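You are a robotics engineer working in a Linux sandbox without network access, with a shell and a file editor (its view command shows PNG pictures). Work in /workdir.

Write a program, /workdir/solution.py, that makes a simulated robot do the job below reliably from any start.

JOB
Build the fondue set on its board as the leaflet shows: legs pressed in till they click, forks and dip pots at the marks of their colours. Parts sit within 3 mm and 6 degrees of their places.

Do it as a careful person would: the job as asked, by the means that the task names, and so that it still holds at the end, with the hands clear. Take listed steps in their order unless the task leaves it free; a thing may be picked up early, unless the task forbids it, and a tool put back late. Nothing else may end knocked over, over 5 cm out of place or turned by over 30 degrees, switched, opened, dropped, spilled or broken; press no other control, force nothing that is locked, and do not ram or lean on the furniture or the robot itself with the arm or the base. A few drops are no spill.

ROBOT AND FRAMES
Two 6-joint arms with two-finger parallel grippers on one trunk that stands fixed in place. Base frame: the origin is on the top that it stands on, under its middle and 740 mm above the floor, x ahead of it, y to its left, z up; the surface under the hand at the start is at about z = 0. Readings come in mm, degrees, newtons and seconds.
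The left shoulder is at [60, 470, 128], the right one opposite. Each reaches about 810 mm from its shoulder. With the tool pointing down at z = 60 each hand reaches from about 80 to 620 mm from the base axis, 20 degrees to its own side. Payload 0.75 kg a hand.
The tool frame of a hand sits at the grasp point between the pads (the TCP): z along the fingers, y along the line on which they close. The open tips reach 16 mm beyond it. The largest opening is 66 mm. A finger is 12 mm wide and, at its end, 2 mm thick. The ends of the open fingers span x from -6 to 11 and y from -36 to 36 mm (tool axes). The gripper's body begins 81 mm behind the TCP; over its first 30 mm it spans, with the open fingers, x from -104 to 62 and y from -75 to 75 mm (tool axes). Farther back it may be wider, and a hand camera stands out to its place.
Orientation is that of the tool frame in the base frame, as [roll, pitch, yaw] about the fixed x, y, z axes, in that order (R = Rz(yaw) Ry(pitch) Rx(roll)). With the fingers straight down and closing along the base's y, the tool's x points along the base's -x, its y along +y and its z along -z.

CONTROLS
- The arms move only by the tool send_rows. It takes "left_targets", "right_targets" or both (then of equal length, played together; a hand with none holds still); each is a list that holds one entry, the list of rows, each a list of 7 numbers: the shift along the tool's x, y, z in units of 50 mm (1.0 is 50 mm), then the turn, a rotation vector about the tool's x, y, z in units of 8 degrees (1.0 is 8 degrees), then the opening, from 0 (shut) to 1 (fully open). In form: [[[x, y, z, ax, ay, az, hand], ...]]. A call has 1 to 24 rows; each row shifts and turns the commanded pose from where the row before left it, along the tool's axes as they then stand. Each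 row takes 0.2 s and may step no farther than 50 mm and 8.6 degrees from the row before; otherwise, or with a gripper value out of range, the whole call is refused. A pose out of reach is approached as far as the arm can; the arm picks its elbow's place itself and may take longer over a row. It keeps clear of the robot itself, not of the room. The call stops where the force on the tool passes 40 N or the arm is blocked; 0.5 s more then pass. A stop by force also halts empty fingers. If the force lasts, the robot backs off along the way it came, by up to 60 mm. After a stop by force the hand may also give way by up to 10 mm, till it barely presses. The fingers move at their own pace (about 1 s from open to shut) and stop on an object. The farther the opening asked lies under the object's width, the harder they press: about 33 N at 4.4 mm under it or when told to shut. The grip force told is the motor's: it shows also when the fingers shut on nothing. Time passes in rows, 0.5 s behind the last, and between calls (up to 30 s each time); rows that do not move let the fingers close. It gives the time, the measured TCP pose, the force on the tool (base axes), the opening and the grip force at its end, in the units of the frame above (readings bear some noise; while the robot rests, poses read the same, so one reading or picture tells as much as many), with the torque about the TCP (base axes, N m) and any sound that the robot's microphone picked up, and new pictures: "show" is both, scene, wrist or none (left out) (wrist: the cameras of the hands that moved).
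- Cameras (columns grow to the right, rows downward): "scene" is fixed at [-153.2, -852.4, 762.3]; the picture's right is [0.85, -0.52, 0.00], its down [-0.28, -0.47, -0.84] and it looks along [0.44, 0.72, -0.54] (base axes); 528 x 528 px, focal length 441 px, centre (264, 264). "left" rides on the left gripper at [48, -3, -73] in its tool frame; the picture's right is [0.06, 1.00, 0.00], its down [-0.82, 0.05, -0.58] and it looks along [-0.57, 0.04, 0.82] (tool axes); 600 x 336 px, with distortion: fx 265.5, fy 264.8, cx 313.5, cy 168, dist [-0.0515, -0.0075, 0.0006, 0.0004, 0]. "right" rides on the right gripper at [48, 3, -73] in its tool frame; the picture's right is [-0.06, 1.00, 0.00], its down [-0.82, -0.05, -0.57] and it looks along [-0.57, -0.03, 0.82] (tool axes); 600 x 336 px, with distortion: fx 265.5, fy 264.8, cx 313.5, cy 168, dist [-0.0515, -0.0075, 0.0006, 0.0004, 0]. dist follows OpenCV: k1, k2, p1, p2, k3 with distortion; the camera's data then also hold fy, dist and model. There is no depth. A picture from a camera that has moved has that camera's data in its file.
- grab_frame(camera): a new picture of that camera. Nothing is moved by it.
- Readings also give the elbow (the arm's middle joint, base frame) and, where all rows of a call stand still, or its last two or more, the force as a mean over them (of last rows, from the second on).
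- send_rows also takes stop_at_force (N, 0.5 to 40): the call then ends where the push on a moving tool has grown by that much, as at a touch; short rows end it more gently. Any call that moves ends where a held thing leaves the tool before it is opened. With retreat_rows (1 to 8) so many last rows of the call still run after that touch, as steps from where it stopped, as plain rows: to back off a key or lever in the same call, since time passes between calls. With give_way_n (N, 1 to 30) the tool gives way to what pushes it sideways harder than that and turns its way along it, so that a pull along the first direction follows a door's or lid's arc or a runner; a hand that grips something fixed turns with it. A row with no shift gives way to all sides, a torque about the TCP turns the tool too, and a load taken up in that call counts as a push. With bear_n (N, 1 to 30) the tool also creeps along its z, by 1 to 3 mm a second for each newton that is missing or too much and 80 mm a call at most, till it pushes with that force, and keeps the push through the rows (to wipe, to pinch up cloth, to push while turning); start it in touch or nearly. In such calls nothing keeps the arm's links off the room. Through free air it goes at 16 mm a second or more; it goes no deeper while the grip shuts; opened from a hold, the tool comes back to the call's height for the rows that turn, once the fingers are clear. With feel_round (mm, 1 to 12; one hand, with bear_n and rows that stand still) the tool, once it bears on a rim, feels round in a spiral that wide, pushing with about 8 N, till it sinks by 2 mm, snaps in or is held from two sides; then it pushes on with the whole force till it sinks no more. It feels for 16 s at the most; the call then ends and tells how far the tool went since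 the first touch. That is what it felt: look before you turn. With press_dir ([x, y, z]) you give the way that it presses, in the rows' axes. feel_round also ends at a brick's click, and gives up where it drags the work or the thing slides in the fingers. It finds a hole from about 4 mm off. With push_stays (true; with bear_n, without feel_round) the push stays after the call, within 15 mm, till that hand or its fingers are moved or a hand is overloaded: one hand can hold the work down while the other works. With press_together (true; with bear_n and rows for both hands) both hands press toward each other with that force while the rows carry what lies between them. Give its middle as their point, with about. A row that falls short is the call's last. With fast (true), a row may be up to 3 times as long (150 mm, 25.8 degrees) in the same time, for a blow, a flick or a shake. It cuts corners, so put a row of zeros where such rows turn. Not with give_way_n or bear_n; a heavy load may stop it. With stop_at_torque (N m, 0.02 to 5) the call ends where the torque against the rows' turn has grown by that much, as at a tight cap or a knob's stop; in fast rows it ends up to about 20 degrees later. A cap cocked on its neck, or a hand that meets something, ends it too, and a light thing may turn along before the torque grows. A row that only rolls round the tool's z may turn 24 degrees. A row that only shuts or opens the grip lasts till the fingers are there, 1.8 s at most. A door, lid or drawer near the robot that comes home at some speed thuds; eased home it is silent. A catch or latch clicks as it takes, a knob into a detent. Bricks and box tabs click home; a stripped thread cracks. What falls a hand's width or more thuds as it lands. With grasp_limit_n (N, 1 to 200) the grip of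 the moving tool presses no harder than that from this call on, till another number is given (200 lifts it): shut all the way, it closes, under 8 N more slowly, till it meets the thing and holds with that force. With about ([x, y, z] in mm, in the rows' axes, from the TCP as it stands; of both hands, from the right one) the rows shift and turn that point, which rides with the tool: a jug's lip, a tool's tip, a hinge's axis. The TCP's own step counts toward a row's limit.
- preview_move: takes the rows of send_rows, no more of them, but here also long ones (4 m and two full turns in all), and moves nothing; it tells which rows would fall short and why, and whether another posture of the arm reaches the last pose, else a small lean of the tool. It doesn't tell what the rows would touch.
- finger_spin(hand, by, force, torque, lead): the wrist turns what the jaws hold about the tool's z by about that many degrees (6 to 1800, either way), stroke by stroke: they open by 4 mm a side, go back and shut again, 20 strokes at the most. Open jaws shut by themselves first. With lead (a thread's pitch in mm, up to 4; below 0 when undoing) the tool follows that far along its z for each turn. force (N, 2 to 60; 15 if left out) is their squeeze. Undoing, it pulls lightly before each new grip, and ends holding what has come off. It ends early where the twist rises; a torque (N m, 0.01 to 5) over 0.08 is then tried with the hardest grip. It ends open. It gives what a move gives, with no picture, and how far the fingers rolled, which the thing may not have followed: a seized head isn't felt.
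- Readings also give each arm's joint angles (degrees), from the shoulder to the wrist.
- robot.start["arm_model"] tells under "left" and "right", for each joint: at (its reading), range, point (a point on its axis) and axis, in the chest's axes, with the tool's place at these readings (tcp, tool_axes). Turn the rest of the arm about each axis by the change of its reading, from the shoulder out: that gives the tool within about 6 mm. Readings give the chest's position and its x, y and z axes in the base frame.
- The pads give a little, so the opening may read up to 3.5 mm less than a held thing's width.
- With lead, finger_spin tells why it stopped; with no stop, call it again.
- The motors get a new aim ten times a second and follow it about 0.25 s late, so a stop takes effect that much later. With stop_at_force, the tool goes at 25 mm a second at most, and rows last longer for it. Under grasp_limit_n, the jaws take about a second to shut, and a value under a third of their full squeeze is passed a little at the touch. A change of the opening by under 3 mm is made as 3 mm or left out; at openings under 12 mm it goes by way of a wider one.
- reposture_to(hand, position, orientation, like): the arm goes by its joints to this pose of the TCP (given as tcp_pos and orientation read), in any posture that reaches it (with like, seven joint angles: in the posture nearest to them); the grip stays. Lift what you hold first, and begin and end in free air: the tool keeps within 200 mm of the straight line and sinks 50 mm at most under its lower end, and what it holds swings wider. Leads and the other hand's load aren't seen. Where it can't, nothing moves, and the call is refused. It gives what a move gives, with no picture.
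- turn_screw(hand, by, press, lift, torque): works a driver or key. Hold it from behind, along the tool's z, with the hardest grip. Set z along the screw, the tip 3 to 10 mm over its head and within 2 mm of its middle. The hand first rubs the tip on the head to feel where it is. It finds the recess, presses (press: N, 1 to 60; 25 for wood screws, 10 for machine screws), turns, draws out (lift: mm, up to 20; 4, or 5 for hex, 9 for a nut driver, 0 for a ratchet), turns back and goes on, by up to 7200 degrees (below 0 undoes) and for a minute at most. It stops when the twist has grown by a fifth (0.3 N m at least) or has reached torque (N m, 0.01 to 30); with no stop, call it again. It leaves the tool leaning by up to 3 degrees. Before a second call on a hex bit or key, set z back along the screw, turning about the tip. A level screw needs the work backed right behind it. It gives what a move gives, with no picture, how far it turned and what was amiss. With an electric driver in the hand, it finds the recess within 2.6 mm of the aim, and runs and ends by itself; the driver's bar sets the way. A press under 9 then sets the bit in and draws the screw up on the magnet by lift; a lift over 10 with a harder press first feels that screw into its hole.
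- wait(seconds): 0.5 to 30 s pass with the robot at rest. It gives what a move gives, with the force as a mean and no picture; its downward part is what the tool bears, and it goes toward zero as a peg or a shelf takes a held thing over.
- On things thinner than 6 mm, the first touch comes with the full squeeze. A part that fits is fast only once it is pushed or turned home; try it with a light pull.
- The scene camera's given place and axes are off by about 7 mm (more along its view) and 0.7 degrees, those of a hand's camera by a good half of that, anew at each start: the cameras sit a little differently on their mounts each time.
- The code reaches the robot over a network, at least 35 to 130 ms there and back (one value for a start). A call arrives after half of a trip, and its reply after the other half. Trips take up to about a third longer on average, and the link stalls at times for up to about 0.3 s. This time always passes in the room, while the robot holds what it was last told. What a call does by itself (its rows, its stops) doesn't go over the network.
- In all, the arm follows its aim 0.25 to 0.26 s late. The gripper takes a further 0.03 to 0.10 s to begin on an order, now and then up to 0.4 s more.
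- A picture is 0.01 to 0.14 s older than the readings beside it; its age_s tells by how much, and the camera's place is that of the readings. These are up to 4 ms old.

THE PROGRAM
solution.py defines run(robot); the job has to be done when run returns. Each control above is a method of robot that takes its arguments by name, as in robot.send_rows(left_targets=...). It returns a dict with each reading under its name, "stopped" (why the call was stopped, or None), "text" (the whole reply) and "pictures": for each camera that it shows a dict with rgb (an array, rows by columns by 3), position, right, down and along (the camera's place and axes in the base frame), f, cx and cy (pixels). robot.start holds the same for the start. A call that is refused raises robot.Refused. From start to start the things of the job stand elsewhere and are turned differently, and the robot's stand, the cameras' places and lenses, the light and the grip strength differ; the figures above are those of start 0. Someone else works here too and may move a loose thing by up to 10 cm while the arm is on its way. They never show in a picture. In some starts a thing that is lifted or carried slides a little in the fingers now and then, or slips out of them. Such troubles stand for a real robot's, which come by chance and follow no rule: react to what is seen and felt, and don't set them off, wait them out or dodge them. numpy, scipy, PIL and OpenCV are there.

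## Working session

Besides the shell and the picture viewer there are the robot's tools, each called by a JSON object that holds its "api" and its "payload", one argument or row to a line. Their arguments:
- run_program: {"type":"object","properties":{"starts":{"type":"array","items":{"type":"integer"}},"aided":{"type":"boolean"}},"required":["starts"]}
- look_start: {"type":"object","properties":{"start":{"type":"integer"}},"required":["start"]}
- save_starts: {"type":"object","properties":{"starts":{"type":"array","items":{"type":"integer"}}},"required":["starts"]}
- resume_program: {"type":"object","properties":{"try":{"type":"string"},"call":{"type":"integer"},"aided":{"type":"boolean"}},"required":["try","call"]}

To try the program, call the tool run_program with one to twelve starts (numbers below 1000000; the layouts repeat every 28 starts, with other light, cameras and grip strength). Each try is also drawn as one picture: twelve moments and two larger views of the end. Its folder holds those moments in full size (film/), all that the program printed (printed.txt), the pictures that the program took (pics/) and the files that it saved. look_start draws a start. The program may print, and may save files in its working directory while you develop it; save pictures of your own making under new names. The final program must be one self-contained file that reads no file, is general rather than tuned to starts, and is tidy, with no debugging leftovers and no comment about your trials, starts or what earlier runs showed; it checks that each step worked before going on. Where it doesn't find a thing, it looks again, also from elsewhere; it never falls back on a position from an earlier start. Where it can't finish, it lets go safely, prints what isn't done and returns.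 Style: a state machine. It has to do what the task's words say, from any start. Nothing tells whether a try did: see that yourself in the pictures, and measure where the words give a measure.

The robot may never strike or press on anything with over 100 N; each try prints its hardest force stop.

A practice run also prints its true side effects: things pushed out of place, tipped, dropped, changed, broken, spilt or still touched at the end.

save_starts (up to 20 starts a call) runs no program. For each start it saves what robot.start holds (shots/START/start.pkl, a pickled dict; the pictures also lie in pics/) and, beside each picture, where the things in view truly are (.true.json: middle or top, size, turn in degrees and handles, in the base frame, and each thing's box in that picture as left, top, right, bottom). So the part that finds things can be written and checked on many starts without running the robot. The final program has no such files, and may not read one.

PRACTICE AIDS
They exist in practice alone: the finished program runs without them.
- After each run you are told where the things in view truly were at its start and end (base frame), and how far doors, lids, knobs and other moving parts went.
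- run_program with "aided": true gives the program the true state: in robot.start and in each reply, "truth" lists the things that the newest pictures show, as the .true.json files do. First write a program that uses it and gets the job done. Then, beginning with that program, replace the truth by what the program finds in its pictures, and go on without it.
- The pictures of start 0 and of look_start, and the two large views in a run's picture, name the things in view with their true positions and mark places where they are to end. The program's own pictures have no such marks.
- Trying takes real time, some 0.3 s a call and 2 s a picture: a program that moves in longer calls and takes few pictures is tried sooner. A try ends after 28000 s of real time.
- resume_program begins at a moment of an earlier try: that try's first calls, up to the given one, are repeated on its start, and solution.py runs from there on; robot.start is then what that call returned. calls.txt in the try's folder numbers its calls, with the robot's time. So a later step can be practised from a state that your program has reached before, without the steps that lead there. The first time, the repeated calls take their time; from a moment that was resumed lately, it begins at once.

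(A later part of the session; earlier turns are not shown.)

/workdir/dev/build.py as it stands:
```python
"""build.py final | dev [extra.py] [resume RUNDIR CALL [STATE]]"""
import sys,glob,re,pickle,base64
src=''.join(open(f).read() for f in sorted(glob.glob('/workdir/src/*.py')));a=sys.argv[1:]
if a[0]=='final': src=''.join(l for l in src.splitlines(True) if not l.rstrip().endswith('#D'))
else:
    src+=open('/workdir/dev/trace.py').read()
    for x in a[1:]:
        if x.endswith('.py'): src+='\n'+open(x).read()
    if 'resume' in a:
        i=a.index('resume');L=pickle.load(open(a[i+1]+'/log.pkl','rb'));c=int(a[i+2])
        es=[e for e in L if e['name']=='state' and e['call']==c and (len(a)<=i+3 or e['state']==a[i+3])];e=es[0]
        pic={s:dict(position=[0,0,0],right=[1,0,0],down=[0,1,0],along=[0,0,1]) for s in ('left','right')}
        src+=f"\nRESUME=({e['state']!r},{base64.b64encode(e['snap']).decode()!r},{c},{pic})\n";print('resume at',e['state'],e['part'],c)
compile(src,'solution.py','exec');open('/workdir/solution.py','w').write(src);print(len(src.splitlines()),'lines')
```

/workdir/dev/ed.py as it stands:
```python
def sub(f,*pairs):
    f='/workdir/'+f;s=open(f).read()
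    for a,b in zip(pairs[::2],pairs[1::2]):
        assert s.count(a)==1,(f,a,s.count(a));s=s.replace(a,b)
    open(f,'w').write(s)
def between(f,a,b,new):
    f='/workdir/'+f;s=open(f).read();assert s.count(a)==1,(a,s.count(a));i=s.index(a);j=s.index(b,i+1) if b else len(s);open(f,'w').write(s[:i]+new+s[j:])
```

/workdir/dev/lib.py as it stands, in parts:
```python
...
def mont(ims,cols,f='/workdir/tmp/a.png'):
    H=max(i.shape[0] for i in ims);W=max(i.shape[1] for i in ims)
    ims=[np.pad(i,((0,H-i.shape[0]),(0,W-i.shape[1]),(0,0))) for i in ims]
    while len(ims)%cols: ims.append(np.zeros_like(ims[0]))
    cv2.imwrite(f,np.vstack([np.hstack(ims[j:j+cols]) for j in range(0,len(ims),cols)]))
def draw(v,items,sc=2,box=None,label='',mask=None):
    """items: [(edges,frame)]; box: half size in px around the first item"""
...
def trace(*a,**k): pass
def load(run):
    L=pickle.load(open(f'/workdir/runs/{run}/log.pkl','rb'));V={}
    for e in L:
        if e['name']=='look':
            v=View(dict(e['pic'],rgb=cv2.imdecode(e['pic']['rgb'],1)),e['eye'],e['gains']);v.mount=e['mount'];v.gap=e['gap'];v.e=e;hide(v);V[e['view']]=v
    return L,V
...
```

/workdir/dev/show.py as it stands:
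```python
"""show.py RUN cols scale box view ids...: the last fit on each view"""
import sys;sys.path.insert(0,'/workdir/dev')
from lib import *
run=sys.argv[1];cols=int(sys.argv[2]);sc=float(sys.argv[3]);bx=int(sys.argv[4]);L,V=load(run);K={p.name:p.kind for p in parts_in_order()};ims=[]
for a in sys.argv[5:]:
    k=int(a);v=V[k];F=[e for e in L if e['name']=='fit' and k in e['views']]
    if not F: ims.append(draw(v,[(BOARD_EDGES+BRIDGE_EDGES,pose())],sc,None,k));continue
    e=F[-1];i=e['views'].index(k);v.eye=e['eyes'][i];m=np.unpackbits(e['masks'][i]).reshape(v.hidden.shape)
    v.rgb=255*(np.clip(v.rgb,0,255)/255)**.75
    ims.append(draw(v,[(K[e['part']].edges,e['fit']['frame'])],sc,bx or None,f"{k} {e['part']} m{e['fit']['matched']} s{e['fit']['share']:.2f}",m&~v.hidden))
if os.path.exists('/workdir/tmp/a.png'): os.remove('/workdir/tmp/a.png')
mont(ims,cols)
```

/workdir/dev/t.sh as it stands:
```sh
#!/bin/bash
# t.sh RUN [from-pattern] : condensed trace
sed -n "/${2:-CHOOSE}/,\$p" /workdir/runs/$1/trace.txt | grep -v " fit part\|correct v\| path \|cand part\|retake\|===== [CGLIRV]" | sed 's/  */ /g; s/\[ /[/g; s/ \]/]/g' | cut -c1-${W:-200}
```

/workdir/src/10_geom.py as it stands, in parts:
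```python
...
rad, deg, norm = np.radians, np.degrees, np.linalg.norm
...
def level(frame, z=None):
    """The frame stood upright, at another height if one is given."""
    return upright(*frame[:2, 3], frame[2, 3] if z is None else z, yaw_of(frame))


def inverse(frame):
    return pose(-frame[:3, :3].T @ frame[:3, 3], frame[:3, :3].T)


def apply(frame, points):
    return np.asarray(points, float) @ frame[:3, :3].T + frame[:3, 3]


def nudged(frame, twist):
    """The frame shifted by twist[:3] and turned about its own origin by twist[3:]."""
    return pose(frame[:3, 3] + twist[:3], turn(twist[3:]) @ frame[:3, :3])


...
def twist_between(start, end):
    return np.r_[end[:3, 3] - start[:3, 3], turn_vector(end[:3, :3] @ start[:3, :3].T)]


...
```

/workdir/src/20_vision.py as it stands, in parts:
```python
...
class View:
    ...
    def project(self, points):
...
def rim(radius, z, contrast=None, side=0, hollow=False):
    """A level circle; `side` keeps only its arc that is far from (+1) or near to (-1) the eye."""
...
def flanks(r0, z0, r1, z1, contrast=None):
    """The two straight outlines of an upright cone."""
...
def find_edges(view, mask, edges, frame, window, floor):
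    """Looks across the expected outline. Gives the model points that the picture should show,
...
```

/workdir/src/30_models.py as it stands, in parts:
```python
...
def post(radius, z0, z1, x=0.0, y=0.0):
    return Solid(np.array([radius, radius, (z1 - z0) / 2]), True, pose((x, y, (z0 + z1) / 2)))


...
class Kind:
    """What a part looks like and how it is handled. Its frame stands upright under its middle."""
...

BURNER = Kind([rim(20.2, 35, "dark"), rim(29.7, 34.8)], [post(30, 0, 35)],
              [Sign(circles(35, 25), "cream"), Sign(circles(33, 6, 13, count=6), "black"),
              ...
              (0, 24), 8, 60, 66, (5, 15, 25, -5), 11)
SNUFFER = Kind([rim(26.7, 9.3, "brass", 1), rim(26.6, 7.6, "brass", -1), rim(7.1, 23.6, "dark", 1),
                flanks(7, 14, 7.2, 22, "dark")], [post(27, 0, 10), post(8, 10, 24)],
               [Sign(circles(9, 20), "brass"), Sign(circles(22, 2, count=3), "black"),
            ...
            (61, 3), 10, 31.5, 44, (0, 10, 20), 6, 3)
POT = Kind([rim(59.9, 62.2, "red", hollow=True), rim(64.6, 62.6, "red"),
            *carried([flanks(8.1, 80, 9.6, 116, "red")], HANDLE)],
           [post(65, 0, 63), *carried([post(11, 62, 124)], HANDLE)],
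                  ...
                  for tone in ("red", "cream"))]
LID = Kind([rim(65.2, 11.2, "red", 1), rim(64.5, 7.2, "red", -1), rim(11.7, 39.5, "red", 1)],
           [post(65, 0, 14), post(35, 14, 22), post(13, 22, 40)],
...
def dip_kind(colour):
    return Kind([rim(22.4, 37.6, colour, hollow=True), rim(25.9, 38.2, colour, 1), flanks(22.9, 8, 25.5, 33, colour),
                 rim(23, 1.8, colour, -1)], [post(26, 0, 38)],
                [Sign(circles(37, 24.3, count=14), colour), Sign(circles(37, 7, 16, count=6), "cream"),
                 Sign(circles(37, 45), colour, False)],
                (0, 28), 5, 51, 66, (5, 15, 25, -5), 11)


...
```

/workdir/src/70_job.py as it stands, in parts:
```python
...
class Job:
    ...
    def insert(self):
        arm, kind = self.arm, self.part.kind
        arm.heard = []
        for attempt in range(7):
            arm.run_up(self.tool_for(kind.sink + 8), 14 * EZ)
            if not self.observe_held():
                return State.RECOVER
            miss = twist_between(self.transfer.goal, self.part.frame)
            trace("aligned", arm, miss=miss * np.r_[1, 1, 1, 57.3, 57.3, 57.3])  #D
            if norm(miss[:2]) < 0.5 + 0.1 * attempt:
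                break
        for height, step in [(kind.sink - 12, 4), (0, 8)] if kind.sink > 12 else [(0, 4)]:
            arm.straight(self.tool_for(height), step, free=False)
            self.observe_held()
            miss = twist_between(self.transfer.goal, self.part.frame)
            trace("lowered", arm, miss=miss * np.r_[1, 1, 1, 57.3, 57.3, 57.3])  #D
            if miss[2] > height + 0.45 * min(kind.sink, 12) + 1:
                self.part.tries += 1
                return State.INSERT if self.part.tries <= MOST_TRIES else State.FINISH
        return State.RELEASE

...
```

```bash
cd /workdir; W=190 dev/t.sh 016_start0 "PLAN" | grep -v "follow\|APPROACH\|== PLAN" | sed 's/held change=\[[^]]*\]/held/' | cut -c1-150
```

```text
273 0 r plan part=pot cost=0.19 style=(1, 0) angle=255 steps=0 goal=[0. 0. 91.5] final=True
277 498 r handle score=0.46 turned=[[-58.6 -452.2 0.03] r[0. 0. -3.]] view=0
279 501 r handle score=1.00 turned=[[-58.45 -451.92 1.07] r[-0. -0. -97.]] view=1
279 501 r plan part=pot cost=0.09 style=(-1, 0) angle=225 steps=0 goal=[0. 0. 91.5] final=True
285 510 r graspmiss miss=[-0.83 0.23 -0.39]
286 510 r gripping miss=[-0.85 0.38 -0.46]
288 512 r held slid=[-1.1 0.02 -0.34 0.27 -0.52 -0.28] scores=[64.21 65.16 0.86] at=[-58.11 -451.24 -0.03] view=5
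290 514 r held slid=[-0.45 0.54 2.5 -0.9 -0.41 -0.03] scores=[14.59 60.53 0.19] at=[-60.92 -451.23 18.28] view=6
292 520 r held slid=[-0.09 0.47 0. -0.73 -0.24 0.04] scores=[44.71 52.45 0.57] at=[-3.79 -0.47 125.63] view=7
294 523 r held slid=[0.43 0.33 -0.33 -0.42 0.1 0.14] scores=[50.7 52.35 0.71] at=[-2.57 0.17 101.9] view=8
294 523 r aligned miss=[-2.57 0.17 10.4 -0.5 0.21 0.34]
296 526 r held slid=[0.56 0.26 -0.27 -0.32 0.25 0.15] scores=[49.18 51.58 0.66] at=[-1.22 0.25 104.89] view=9
296 526 r aligned miss=[-1.22 0.25 13.39 -0.3 0.13 0.34]
297 529 r send {'rows': 10, 'options': {}} None [] tcp [-45.9 -41.07 150.99] F [10.3 26. 1.2] gap 5.9
298 529 r held slid=[0.49 0.23 -0.29 -0.26 0.18 0.14] scores=[52.2 52.49 0.72] at=[0.36 -0.27 102.28] view=10
298 529 r aligned miss=[0.36 -0.27 10.78 -0.67 0.29 -0.36]
299 531 r send {'rows': 6, 'options': {}} None [] tcp [-45.78 -41.46 140.12] F [9.4 23.8 1.3] gap 5.9
300 531 r held slid=[0.43 0.17 -0.39 -0.18 0.1 0.14] scores=[48.92 51.04 0.65] at=[0.27 0.53 92.36] view=11
300 531 r lowered miss=[0.27 0.53 0.86 0.18 -0.14 0.03]
302 536 r send {'rows': 10, 'options': {}} None [] tcp [-46.76 -43.76 203.49] F [-8.5 -21.8 -9.5] gap 28.0
306 541 r handle score=0.89 turned=[[0.36 -1.35 93.28] r[0. 0. 2.]] view=13
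306 541 verify part=pot miss=[0.94 -0.83 1.29 -0.04 -0.06 -1.57] heard=[]
306 541 r plan part=lid cost=0.81 style=(1, 25) angle=285 steps=4 goal=[0. 0. 146.5] final=True
312 553 r graspmiss miss=[-1.65 0.37 0.31]
313 556 r graspmiss miss=[-0.48 -0.14 -0.21]
314 556 r gripping miss=[-0.59 0.03 -0.18]
316 557 r held slid=[-0. 0.11 -0.44 -0.05 0.31 0.01] scores=[74.58 75.79 0.94] at=[267.74 -415.18 -1.67] view=17
318 560 r held slid=[0.01 0.03 0.01 0.01 -0.01 0.] scores=[73.88 73.56 0.93] at=[266.19 -415.63 15.95] view=18
321 567 r held slid=[0.6 -0.47 1.69 0.82 0.18 -0.09] scores=[21.35 56.96 0.27] at=[-0.01 -1.53 182.97] view=19
323 570 r held slid=[0.16 0.01 0.05 -0.12 -0.4 0.01] scores=[55.25 55.12 0.68] at=[1.49 -0.03 161.15] view=20
323 570 r aligned miss=[1.49 -0.03 14.65 -0.15 -0.09 0.01]
325 572 r held slid=[0.07 -0. 0.04 -0.05 -0.13 0.] scores=[56.98 57.28 0.7] at=[1. -0.48 157.67] view=21
325 572 r aligned miss=[1. -0.48 11.17 -0.18 0.09 -0.41]
327 576 r held slid=[-0.01 -0.01 0.06 -0.09 -0.02 0.01] scores=[56.68 56.84 0.68] at=[0.21 -0.54 160.09] view=22
327 576 r aligned miss=[0.21 -0.54 13.59 -0.15 0.12 -0.12]
329 578 r held slid=[0.12 -0.01 0.03 -0.07 -0.13 0.01] scores=[55.36 56.28 0.69] at=[0.79 -0.11 147.13] view=23
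329 578 r lowered miss=[0.79 -0.11 0.63 -0.06 -0.14 -0.02]
332 582 verify part=lid miss=[0.63 -0.06 0.19 -0. -0.22 0.] heard=[]
332 582 r plan part=blue dip pot cost=1.09 style=(1, 5) angle=330 steps=0 goal=[68. -155. 11.] final=True
338 593 r graspmiss miss=[-0.58 -0.43 -0.32]
339 593 r gripping miss=[-0.8 -0.15 0.02]
341 594 r held slid=[1.16 0.28 -1.47 -0.3 1.5 0.01] scores=[36.24 45.17 0.41] at=[19.8 -258.69 -0.74] view=28
343 597 r held slid=[-0.86 0.32 -0.1 -1.18 -2.17 0.02] scores=[52.51 55.7 0.65] at=[17.27 -260.54 22.17] view=29
345 600 r held slid=[-0.47 -0.79 0.35 1.16 -0.48 -0.07] scores=[53.18 55.87 0.73] at=[66.56 -155.25 45.24] view=30
347 603 r held slid=[0.27 -0.17 -0.1 0.33 0.28 -0.01] scores=[44.29 44.51 0.58] at=[67.53 -153.82 30.24] view=31
347 603 r aligned miss=[-0.47 1.18 19.24 0.03 -0.05 0.47]
349 606 r held slid=[0.56 -0.14 -0.31 0.08 0.38 -0.02] scores=[43.25 45.15 0.58] at=[67.6 -154.19 30.13] view=32
349 606 r aligned miss=[-0.4 0.81 19.13 -0.13 0.05 0.16]
351 608 r held slid=[-0.01 -0.32 0.07 0.49 0.08 -0.03] scores=[47.45 46.3 0.62] at=[67.65 -154.81 30.9] view=33
351 608 r aligned miss=[-0.35 0.19 19.9 0.02 -0.11 -0.17]
353 611 r held slid=[-1.26 -0.24 -0.03 0.28 -3.13 -0.02] scores=[29.13 48.06 0.42] at=[67.73 -155.96 16.42] view=34
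353 611 r lowered miss=[0.54 0.01 5.58 2.52 -1.96 0.51]
356 615 verify part=blue dip pot miss=[1.52 1.86 3.1 7.88 -1.84 0.01] heard=[]
356 615 r plan part=blue dip pot cost=1.16 style=(1, 5) angle=345 steps=23 goal=[68. -155. 11.] final=True
361 622 r graspmiss miss=[0.17 -0.42 -0.33]
362 622 r gripping miss=[-0.05 -0.55 -0.13]
364 624 r held slid=[0.6 -0.01 -0.1 -0.2 0.4 0.] scores=[46.18 47.3 0.66] at=[69.45 -153.68 14.21] view=39
366 626 r held slid=[0.29 0.13 -0.14 -0.2 0.44 0.01] scores=[52.56 53.94 0.61] at=[70.15 -155.56 38.92] view=40
368 629 r held slid=[0.18 0.02 -0.05 0.04 0.21 0.] scores=[54.59 55.07 0.63] at=[68.32 -155.17 46.02] view=41
370 631 r held slid=[0.33 -0.04 -0.22 0.04 0.37 -0.] scores=[48.43 50.82 0.54] at=[67.94 -156.3 28.71] view=42
370 631 r aligned miss=[-0.06 -1.3 17.71 -0.42 0.11 -0.31]
372 634 r held slid=[1.33 0.27 -0.84 -0.25 1.46 0.01] scores=[42.21 45. 0.44] at=[67.7 -154.17 29.11] view=43
372 634 ===== FINISH blue dip pot cpu 9
```

```bash
cd /workdir && export OMP_NUM_THREADS=1 OPENBLAS_NUM_THREADS=1 && python3 dev/show.py 016_start0 3 2 130 25 26 28 33 34 35
```

```text
(no output)
```

View /workdir/tmp/a.png

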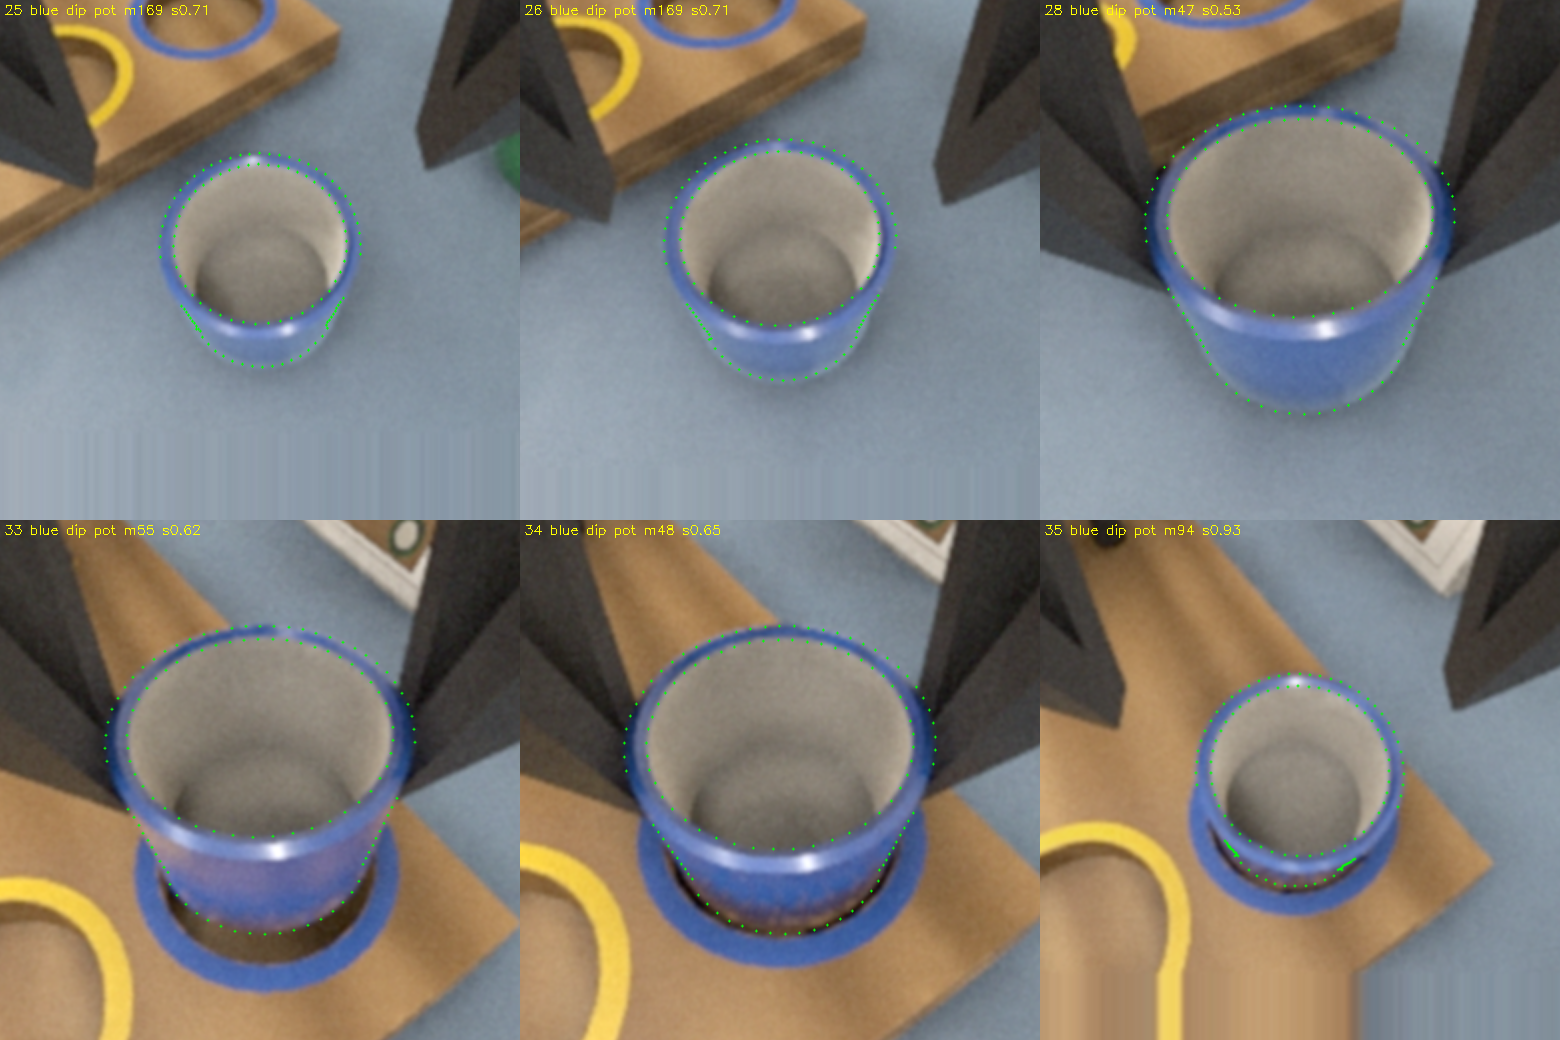

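```bash
cd /workdir && export OMP_NUM_THREADS=1 OPENBLAS_NUM_THREADS=1 && cat > dev/refine.py <<'E'
from lib import *
def refine(make,p0,sig,groups,wins=(4,3,2.5,2,2)):
    """groups: [(views, frame, prior sigmas(6), floor)]; returns params, frames"""
    p=np.array(p0,float);tw=np.zeros((len(groups),6));n=len(p)
    for w in wins:
        obs=[]
        for g,(vs,fr,ps,fl) in enumerate(groups):
            F=nudged(fr,tw[g])
            for v in vs:
                for k,e in enumerate(make(p)):
                    eye=apply(inverse(F),v.eye[:3,3]);P=e.trace(eye)[0]
                    if not len(P): continue
                    pts,nor,fo,hit=find_edges(v,getattr(v,'mask',v.hidden),[e],F,w,fl)
                    if hit.sum(): obs.append((g,v,k,eye,np.array([np.argmin(norm(P-q,axis=1)) for q in pts[hit]]),nor[hit],fo[hit],len(pts),len(P)))
        def parts(x):
            E=make(x[:n]);out=[]
            for g,v,k,eye,idx,nor,fo,_,cnt in obs:
                P=E[k].trace(eye)[0]
                if len(P)!=cnt: P=make(p)[k].trace(eye)[0]
                out.append(((v.project(apply(nudged(groups[g][1],x[n+6*g:n+6*g+6]),P[idx]))-fo)*nor).sum(1))
            return out
        def res(x): return np.concatenate(parts(x)+[(x[:n]-p0)/sig]+[x[n+6*g:n+6*g+6]/np.r_[gr[2][:3],rad(gr[2][3:])] for g,gr in enumerate(groups)])
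        x=least_squares(res,np.r_[p,tw.ravel()],loss='soft_l1',f_scale=.6,max_nfev=12).x;R=parts(x);p=x[:n];tw=x[n:].reshape(-1,6)
    for k in range(len(make(p))):
        r=[a for a,o in zip(R,obs) if o[2]==k];tot=sum(o[7] for o in obs if o[2]==k)
        if r: r=np.concatenate(r);print(' edge',k,'n',tot,'matched %.2f'%((abs(r)<1.2).sum()/tot),'rms %.2f'%r.std())
    print(p.round(2));return p,[nudged(g[1],t) for g,t in zip(groups,tw)]
def lastfit(L,V,k):
    e=[e for e in L if e['name']=='fit' and k in e['views']][-1];V[k].eye=e['eyes'][e['views'].index(k)];return e['fit']['frame']
E
cat > tmp/z.py <<'E'
import sys;sys.path.insert(0,'/workdir/dev')
from refine import *
L,V=load('016_start0')
fr=level(lastfit(L,V,26),0);lastfit(L,V,25)
G=[([V[25],V[26],V[27]],fr,(3,3,.7,.3,.3,.01),-99)]+[([V[k]],lastfit(L,V,k),(2,2,2,2,2,.01),22 if k>29 else -99) for k in (29,30,33,40,41,43)]
for con in ('blue',None):
    mk=lambda p:[rim(p[0],p[1],'blue',hollow=True),rim(p[2],p[3],con,1),flanks(p[4],8,p[5],33,con),rim(p[6],p[7],con,-1),rim(p[8],p[9],'dark',1)]
    p,F=refine(mk,[22.4,37.6,25.4,37.6,23.2,25.3,22.8,1.5,19.5,4],np.array([1,.5,1,1,1,1,1,1,2,1]),G)
os.remove('tmp/a.png');mont([draw(v,[(mk(p),f)],2.5,100,'') for v,f in [(V[25],F[0]),(V[27],F[0]),(V[29],F[1]),(V[30],F[2]),(V[33],F[3]),(V[43],F[6])]],3)
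for g,f in zip(G,F): print(twist_between(g[1],f)*[1,1,1,57,57,57])
E
python3 tmp/z.py
```

```text
 edge 0 n 358 matched 0.94 rms 0.42
 edge 1 n 225 matched 0.89 rms 0.62
 edge 2 n 145 matched 0.50 rms 0.88
 edge 3 n 159 matched 0.49 rms 0.67
 edge 4 n 271 matched 0.18 rms 1.09
[22.52 37.3  25.85 37.07 23.94 25.36 24.02  2.54 23.51  4.89]
 edge 0 n 357 matched 0.93 rms 0.36
 edge 1 n 224 matched 0.93 rms 0.66
 edge 2 n 144 matched 0.97 rms 0.36
 edge 3 n 157 matched 0.97 rms 0.33
 edge 4 n 267 matched 0.12 rms 1.26
[22.44 37.49 25.89 37.08 24.22 25.52 24.08  2.76 22.86  4.68]
[-0.06 -0.07  0.18 -0.03  0.01 -0.  ]
[ 1.14  1.1  -0.22  1.06 -1.5  -0.  ]
[ 0.91  1.23 -0.43  1.13 -1.04  0.  ]
[ 0.96  1.31 -0.41  1.18 -1.1   0.  ]
[-0.55  0.77  0.16  0.86  0.76  0.  ]
[-0.02  0.91  0.07  0.91 -0.05 -0.  ]
[-0.14  0.97  0.12  1.02  0.2   0.  ]
```

View /workdir/tmp/a.png

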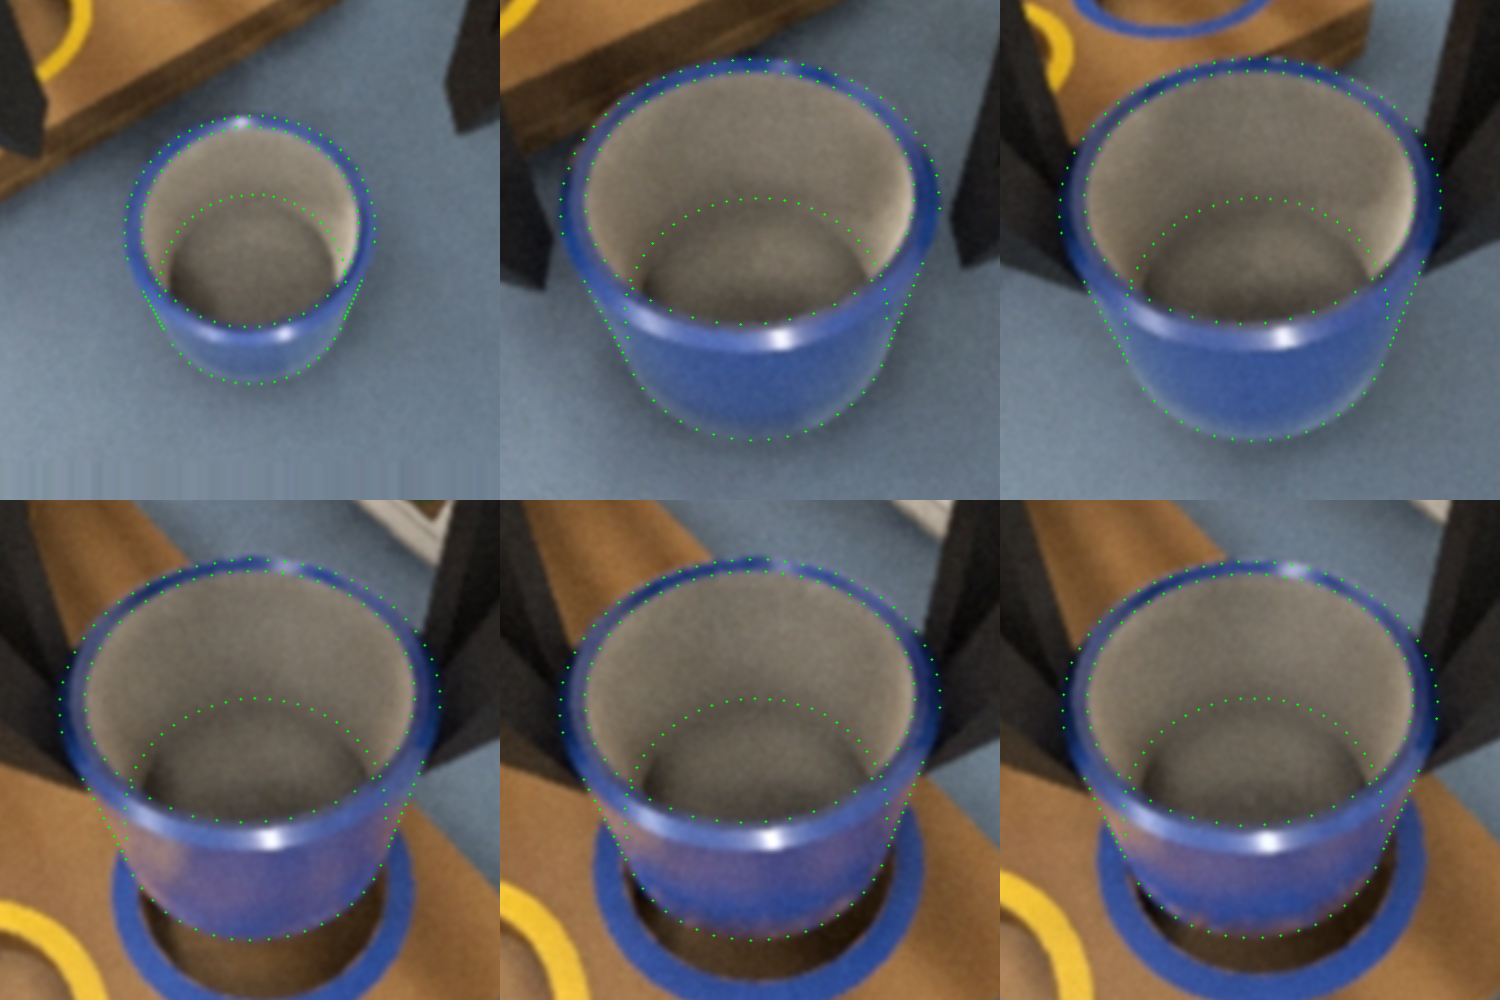

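```bash
cd /workdir && export OMP_NUM_THREADS=1 OPENBLAS_NUM_THREADS=1 && python3 - <<'E'
import sys;sys.path.insert(0,'dev')
from ed import *
sub('src/30_models.py','''[rim(22.4, 37.6, colour, hollow=True), rim(25.9, 38.2, colour, 1), flanks(22.9, 8, 25.5, 33, colour),
                 rim(23, 1.8, colour, -1)], [post(26, 0, 38)],''','''[rim(22.45, 37.5, colour, hollow=True), rim(25.85, 37.1, side=1), flanks(24.2, 8, 25.5, 33),
                 rim(24.1, 2.75, side=-1)], [post(26, 0, 38)],''')
E
grep "fit part=\(burner\|snuffer\)" runs/012_start0/trace.txt | grep -v "^.. 1[0-4]. " | awk '{print $1,$4,$5}' | uniq | tr '\n' ';' | cut -c1-900; echo
cat > tmp/z.py <<'E'
import sys;sys.path.insert(0,'/workdir/dev')
from refine import *
L,V=load('016_start0');ims=[]
def grp(L,V,stand,held,z=0):
    fr=level(lastfit(L,V,stand[1]),z);lastfit(L,V,stand[0])
    return [([V[k] for k in stand],fr,(3,3,.7,.3,.3,.01),-99)]+[([V[k]],lastfit(L,V,k),(2,2,2,2,2,.01),-99) for k in held]
print('pot');G=grp(L,V,(2,3,4),(5,6,7,9,11,12))
for con in ('red',None):
    mk=lambda p:[rim(p[0],p[1],'red',hollow=True),rim(p[2],p[3],con,1),rim(p[4],p[5],'red',-1),rim(p[6],p[7],con,-1)]
    p,F=refine(mk,[59.9,62.2,64.6,62.6,64.6,62.6,63,14],np.array([1,.5,1,1,1,1,1,4]),G)
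ims+=[draw(V[k],[(mk(p),F[i])],1.3,None,k) for k,i in ((3,0),(7,3))]
print('lid');G=grp(L,V,(14,15,16),(17,18,19,21,23,24))
for con in ('red',None):
    mk=lambda p:[rim(p[0],p[1],con,1),rim(p[2],p[3],con,-1),rim(p[4],p[5],con,1),rim(p[6],p[7],None,-1)]
    p,F=refine(mk,[65.2,11.2,64.5,7.2,11.7,39.5,12,33],np.array([.5,1,.5,1,1,1,1,2]),G)
ims+=[draw(V[k],[(mk(p),F[i])],1.3,None,k) for k,i in ((15,0),(18,2),(21,4),(24,6))]
os.remove('tmp/a.png');mont(ims,2)
E
python3 tmp/z.py
```

```text
70 part=burner views=[26];72 part=burner views=[27];72 part=burner views=[26,;76 part=burner views=[29];78 part=burner views=[30];80 part=burner views=[31];82 part=burner views=[32];84 part=burner views=[33];86 part=burner views=[34];88 part=burner views=[35];90 part=burner views=[36];93 part=burner views=[37];97 part=snuffer views=[38];99 part=snuffer views=[39];99 part=snuffer views=[38,;104 part=snuffer views=[41];106 part=snuffer views=[42];109 part=snuffer views=[43];111 part=snuffer views=[44];113 part=snuffer views=[45];115 part=snuffer views=[46];117 part=snuffer views=[47];120 part=snuffer views=[48];

pot
 edge 0 n 463 matched 0.98 rms 0.35
 edge 1 n 339 matched 0.86 rms 0.50
 edge 2 n 143 matched 0.54 rms 0.44
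 edge 3 n 84 matched 0.81 rms 0.47
[59.73 62.52 64.35 63.01 64.55 61.66 63.28 13.32]
 edge 0 n 463 matched 0.97 rms 0.34
 edge 1 n 337 matched 0.88 rms 0.64
 edge 2 n 138 matched 0.54 rms 0.41
 edge 3 n 143 matched 0.99 rms 0.30
[59.71 62.62 64.24 63.18 64.54 61.83 63.25 15.82]
lid
 edge 0 n 725 matched 0.91 rms 0.34
 edge 2 n 60 matched 0.35 rms 1.11
 edge 3 n 80 matched 0.38 rms 1.13
[64.56 11.33 64.5   7.2  13.62 38.79 11.14 33.6 ]
 edge 0 n 725 matched 0.97 rms 0.36
 edge 2 n 96 matched 0.85 rms 0.54
 edge 3 n 80 matched 0.31 rms 1.12
[64.47 11.4  64.5   7.2  11.26 39.31 11.29 33.66]
```

View /workdir/tmp/a.png

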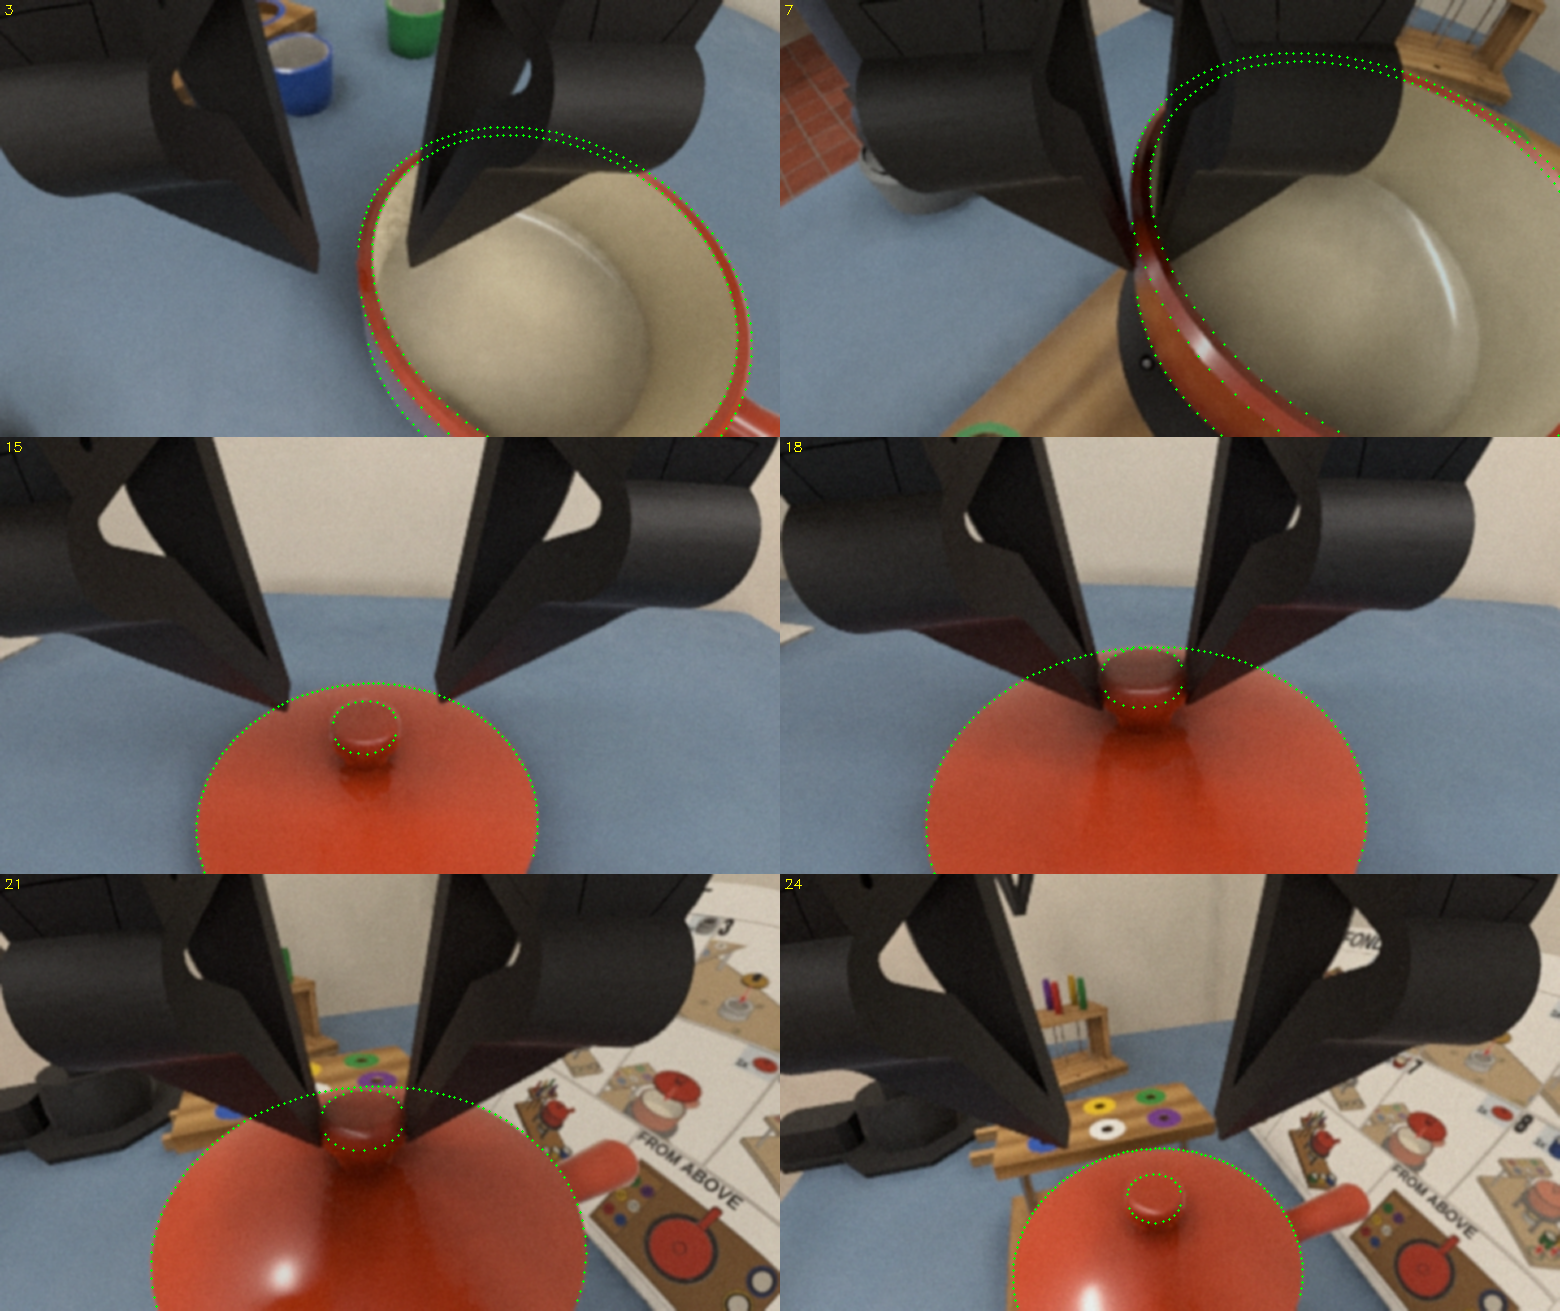

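```bash
cd /workdir && export OMP_NUM_THREADS=1 OPENBLAS_NUM_THREADS=1 && python3 - <<'E'
import sys;sys.path.insert(0,'dev')
from ed import *
sub('src/30_models.py','rim(59.9, 62.2, "red", hollow=True), rim(64.6, 62.6, "red"),\n            ','rim(59.7, 62.6, "red", hollow=True), rim(64.25, 63.1, side=1), rim(63.25, 15.8, side=-1),\n            ',
'rim(65.2, 11.2, "red", 1), rim(64.5, 7.2, "red", -1), rim(11.7, 39.5, "red", 1)','rim(64.5, 11.4, side=1), rim(64.5, 8, side=-1), rim(11.3, 39.3, side=1)')
E
cat > tmp/z.py <<'E'
import sys;sys.path.insert(0,'/workdir/dev')
from refine import *
L,V=load('012_start0');ims=[]
def grp(L,V,stand,held,z=0):
    fr=level(lastfit(L,V,stand[1]),z);lastfit(L,V,stand[0])
    return [([V[k] for k in stand],fr,(3,3,.5,.3,.3,.01),-99)]+[([V[k]],lastfit(L,V,k),(2,2,2,2,2,.01),-99) for k in held]
print('burner');G=grp(L,V,(26,27,28),(29,30,31,33,35))
mk=lambda p:[rim(p[0],p[1],'dark',1),rim(p[2],p[3],'dark',-1),rim(p[4],p[5],None,1),rim(p[6],p[7],None,-1),rim(p[8],p[9],None,-1),flanks(p[10],4,p[10],31)]
p,F=refine(mk,[20.2,35,20.2,35,29.7,34.5,29.7,34.5,29.5,1,29.8],np.array([1,.5,1,1,.5,1,1,1,1,1,.5]),G)
ims+=[draw(V[k],[(mk(p),F[i])],2,125,k) for k,i in ((26,0),(30,2),(35,5))]
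print('snuffer');G=grp(L,V,(38,39,40),(41,42,43,45,47))
for con in ('brass',None):
    mk=lambda p:[rim(p[0],p[1],con,1),rim(p[2],p[3],con,-1),rim(p[4],p[5],'dark',1),flanks(p[6],14,p[7],22,'dark'),rim(p[8],p[9],'dark',-1)]
    p,F=refine(mk,[26.7,9.3,26.6,7.6,7.1,23.6,7,7.2,6.8,12],np.array([.5,1,.5,1,1,1,1,1,1,2]),G)
ims+=[draw(V[k],[(mk(p),F[i])],2,125,k) for k,i in ((39,0),(42,2),(45,4))]
os.remove('tmp/a.png');mont(ims,3)
E
python3 tmp/z.py
```

```text
burner
 edge 0 n 206 matched 0.84 rms 0.84
 edge 1 n 114 matched 0.89 rms 0.69
 edge 2 n 248 matched 0.99 rms 0.39
 edge 3 n 137 matched 0.86 rms 0.85
 edge 4 n 110 matched 0.56 rms 0.46
 edge 5 n 160 matched 0.56 rms 1.07
[19.92 35.19 19.86 34.07 29.62 35.19 29.55 35.4  29.66  1.51 29.65]
snuffer
 edge 0 n 166 matched 0.99 rms 0.23
 edge 1 n 126 matched 1.00 rms 0.31
 edge 2 n 71 matched 0.99 rms 0.26
 edge 3 n 18 matched 1.00 rms 0.26
 edge 4 n 48 matched 0.54 rms 0.65
[26.78  8.95 26.76  7.57  7.25 23.11  6.5   7.39  6.07 10.93]
 edge 0 n 169 matched 0.95 rms 0.56
 edge 1 n 126 matched 0.97 rms 0.60
 edge 2 n 72 matched 1.00 rms 0.36
 edge 3 n 18 matched 1.00 rms 0.36
 edge 4 n 46 matched 0.54 rms 0.70
[26.73  8.87 26.72  8.21  7.21 22.97  6.59  7.43  6.23 10.82]
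```

View /workdir/tmp/a.png

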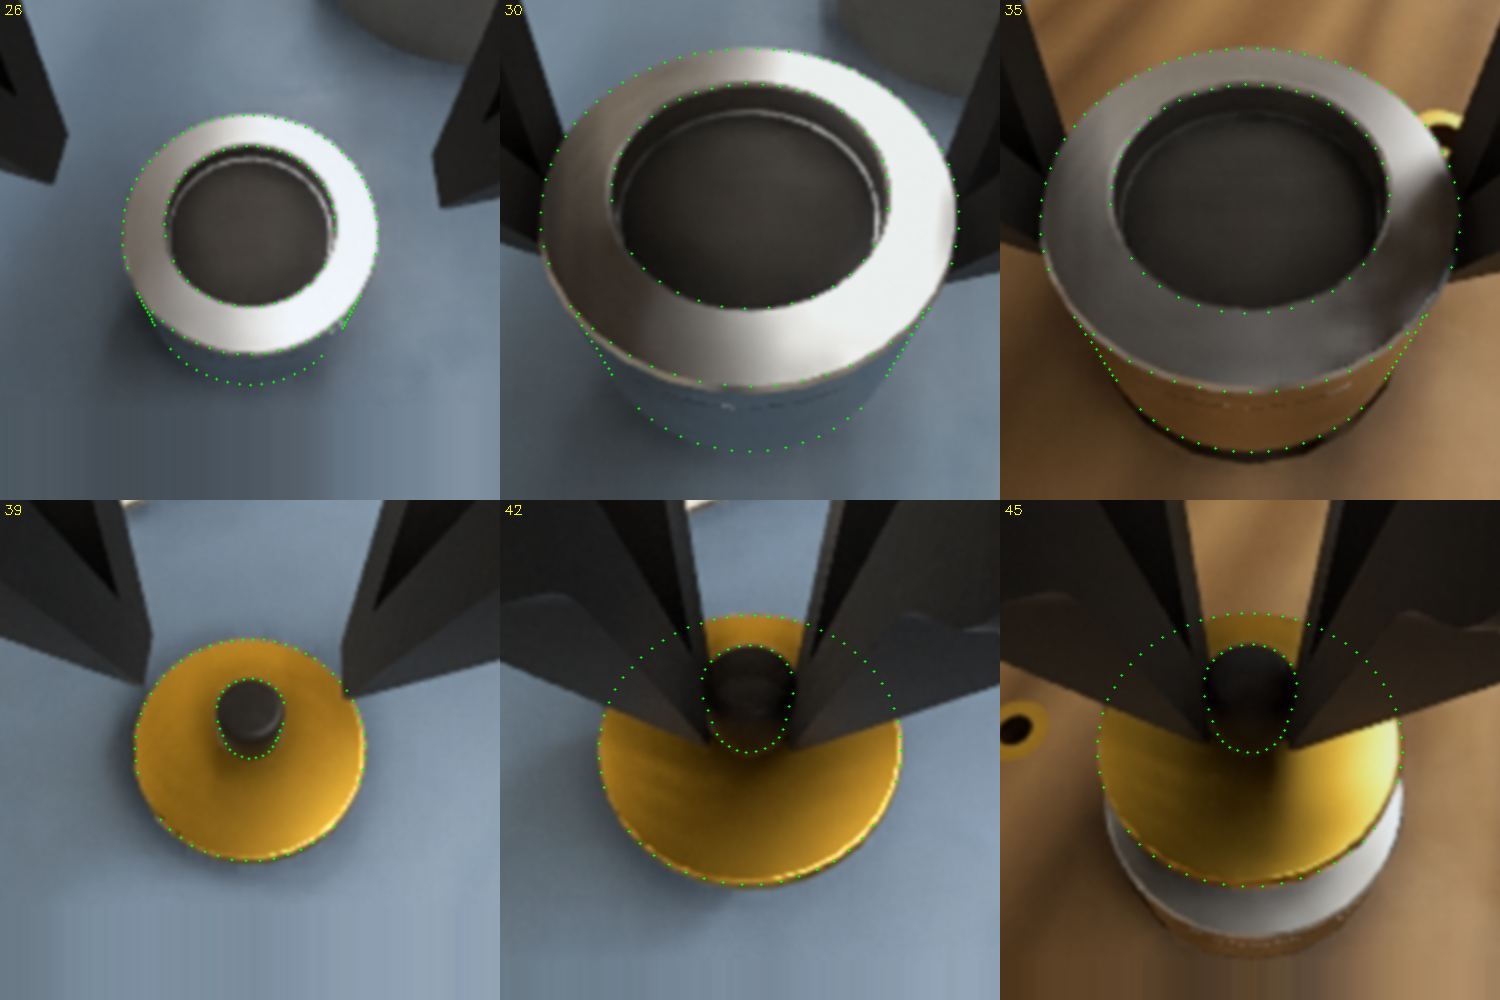

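```bash
cd /workdir && export OMP_NUM_THREADS=1 OPENBLAS_NUM_THREADS=1 && python3 - <<'E'
import sys;sys.path.insert(0,'dev')
from ed import *
sub('src/30_models.py','Kind([rim(20.2, 35, "dark"), rim(29.7, 34.8)], [post(30, 0, 35)],','Kind([rim(19.95, 35.1, "dark", 1), rim(19.9, 34.1, "dark", -1), rim(29.6, 35.1), rim(29.7, 1.5, side=-1)],\n              [post(30, 0, 35)],',
'rim(26.7, 9.3, "brass", 1), rim(26.6, 7.6, "brass", -1), rim(7.1, 23.6, "dark", 1),\n                flanks(7, 14, 7.2, 22, "dark")]','rim(26.78, 9, "brass", 1), rim(26.76, 7.6, "brass", -1), rim(7.25, 23.1, "dark", 1),\n                flanks(6.5, 14, 7.4, 22, "dark")]')
sub('src/70_job.py','if miss[2] > height + 0.45 * min(kind.sink, 12) + 1:','if miss[2] > height + 3.3:')
E
python3 dev/build.py dev resume runs/016_start0 332 PLAN
```

```text
resume at PLAN blue dip pot 332
1644 lines
```

{"api": "resume_program", "payload": {
  "try": "016_start0",
  "call": 332
}}

```text
start 0: the program ran to its end; ended at 755 s after 108 calls; force stops 0; side effects: fondue fork4 is still touched; picture: runs/017_start0/film.png
truly, at the start (base frame, mm): red fondue fork middle [304.0, 581.0, 106.0], turned -70.0 degrees; yellow fondue fork middle [338.0, 636.0, 106.0], turned -70.0 degrees; green fondue fork middle [351.0, 598.0, 106.0], turned -70.0 degrees; blue fondue fork middle [244.0, 602.0, 106.0], turned -70.0 degrees; white fondue fork middle [257.0, 564.0, 106.0], turned -70.0 degrees; purple fondue fork middle [291.0, 619.0, 106.0], turned -70.0 degrees; trivet ring middle [233.0, 382.0, 21.0], turned -90.0 degrees; spirit burner middle [73.0, 134.0, 18.0], turned 108.0 degrees; brass snuffer middle [454.0, 390.0, 12.0], turned -90.0 degrees; fondue pot middle [259.0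, -430.0, 32.0], turned 173.0 degrees; fondue pot lid middle [588.0, -366.0, 20.0], turned 120.0 degrees; green dip pot middle [457.0, -236.0, 19.0], turned -179.0 degrees; yellow dip pot middle [67.0, -268.0, 19.0], turned 101.0 degrees; blue dip pot middle [340.0, -208.0, 19.0], turned -62.0 degrees; burner stand leg middle [263.0, 519.0, 53.0], turned -70.0 degrees; burner stand leg middle [319.0, 540.0, 53.0], turned -70.0 degrees
truly, at the end (base frame, mm): red fondue fork middle [252.0, 571.0, 106.0], turned -77.0 degrees; yellow fondue fork middle [291.0, 621.0, 106.0], turned -77.0 degrees; green fondue fork middle [300.0, 583.0, 106.0], turned -77.0 degrees; blue fondue fork middle [194.0, 598.0, 106.0], turned -77.0 degrees; white fondue fork middle [282.0, 517.0, 246.0], turned -146.0 degrees; purple fondue fork middle [370.0, 184.0, 109.0], turned 120.0 degrees; trivet ring middle [320.0, 51.0, 96.0], turned -90.0 degrees; spirit burner middle [319.0, 51.0, 29.0], turned 120.0 degrees; brass snuffer middle [320.0, 50.0, 52.0], turned -120.0 degrees; fondue pot middle [350.0, 48.0, 124.0], turned -94.0 degrees; fondue pot lid middle [321.0, 50.0, 168.0], turned -178.0 degrees; green dip pot middle [253.0, -104.0, 30.0], turned 151.0 degrees; yellow dip pot middle [321.0, -105.0, 30.0], turned 30.0 degrees; blue dip pot middle [388.0, -104.0, 30.0], turned -57.0 degrees; burner stand leg middle [287.0, -7.0, 56.0], turned 122.0 degrees; burner stand leg middle [386.0, 50.0, 56.0], turned 165.0 degrees
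Not done: the white fork isn't in its place.
```

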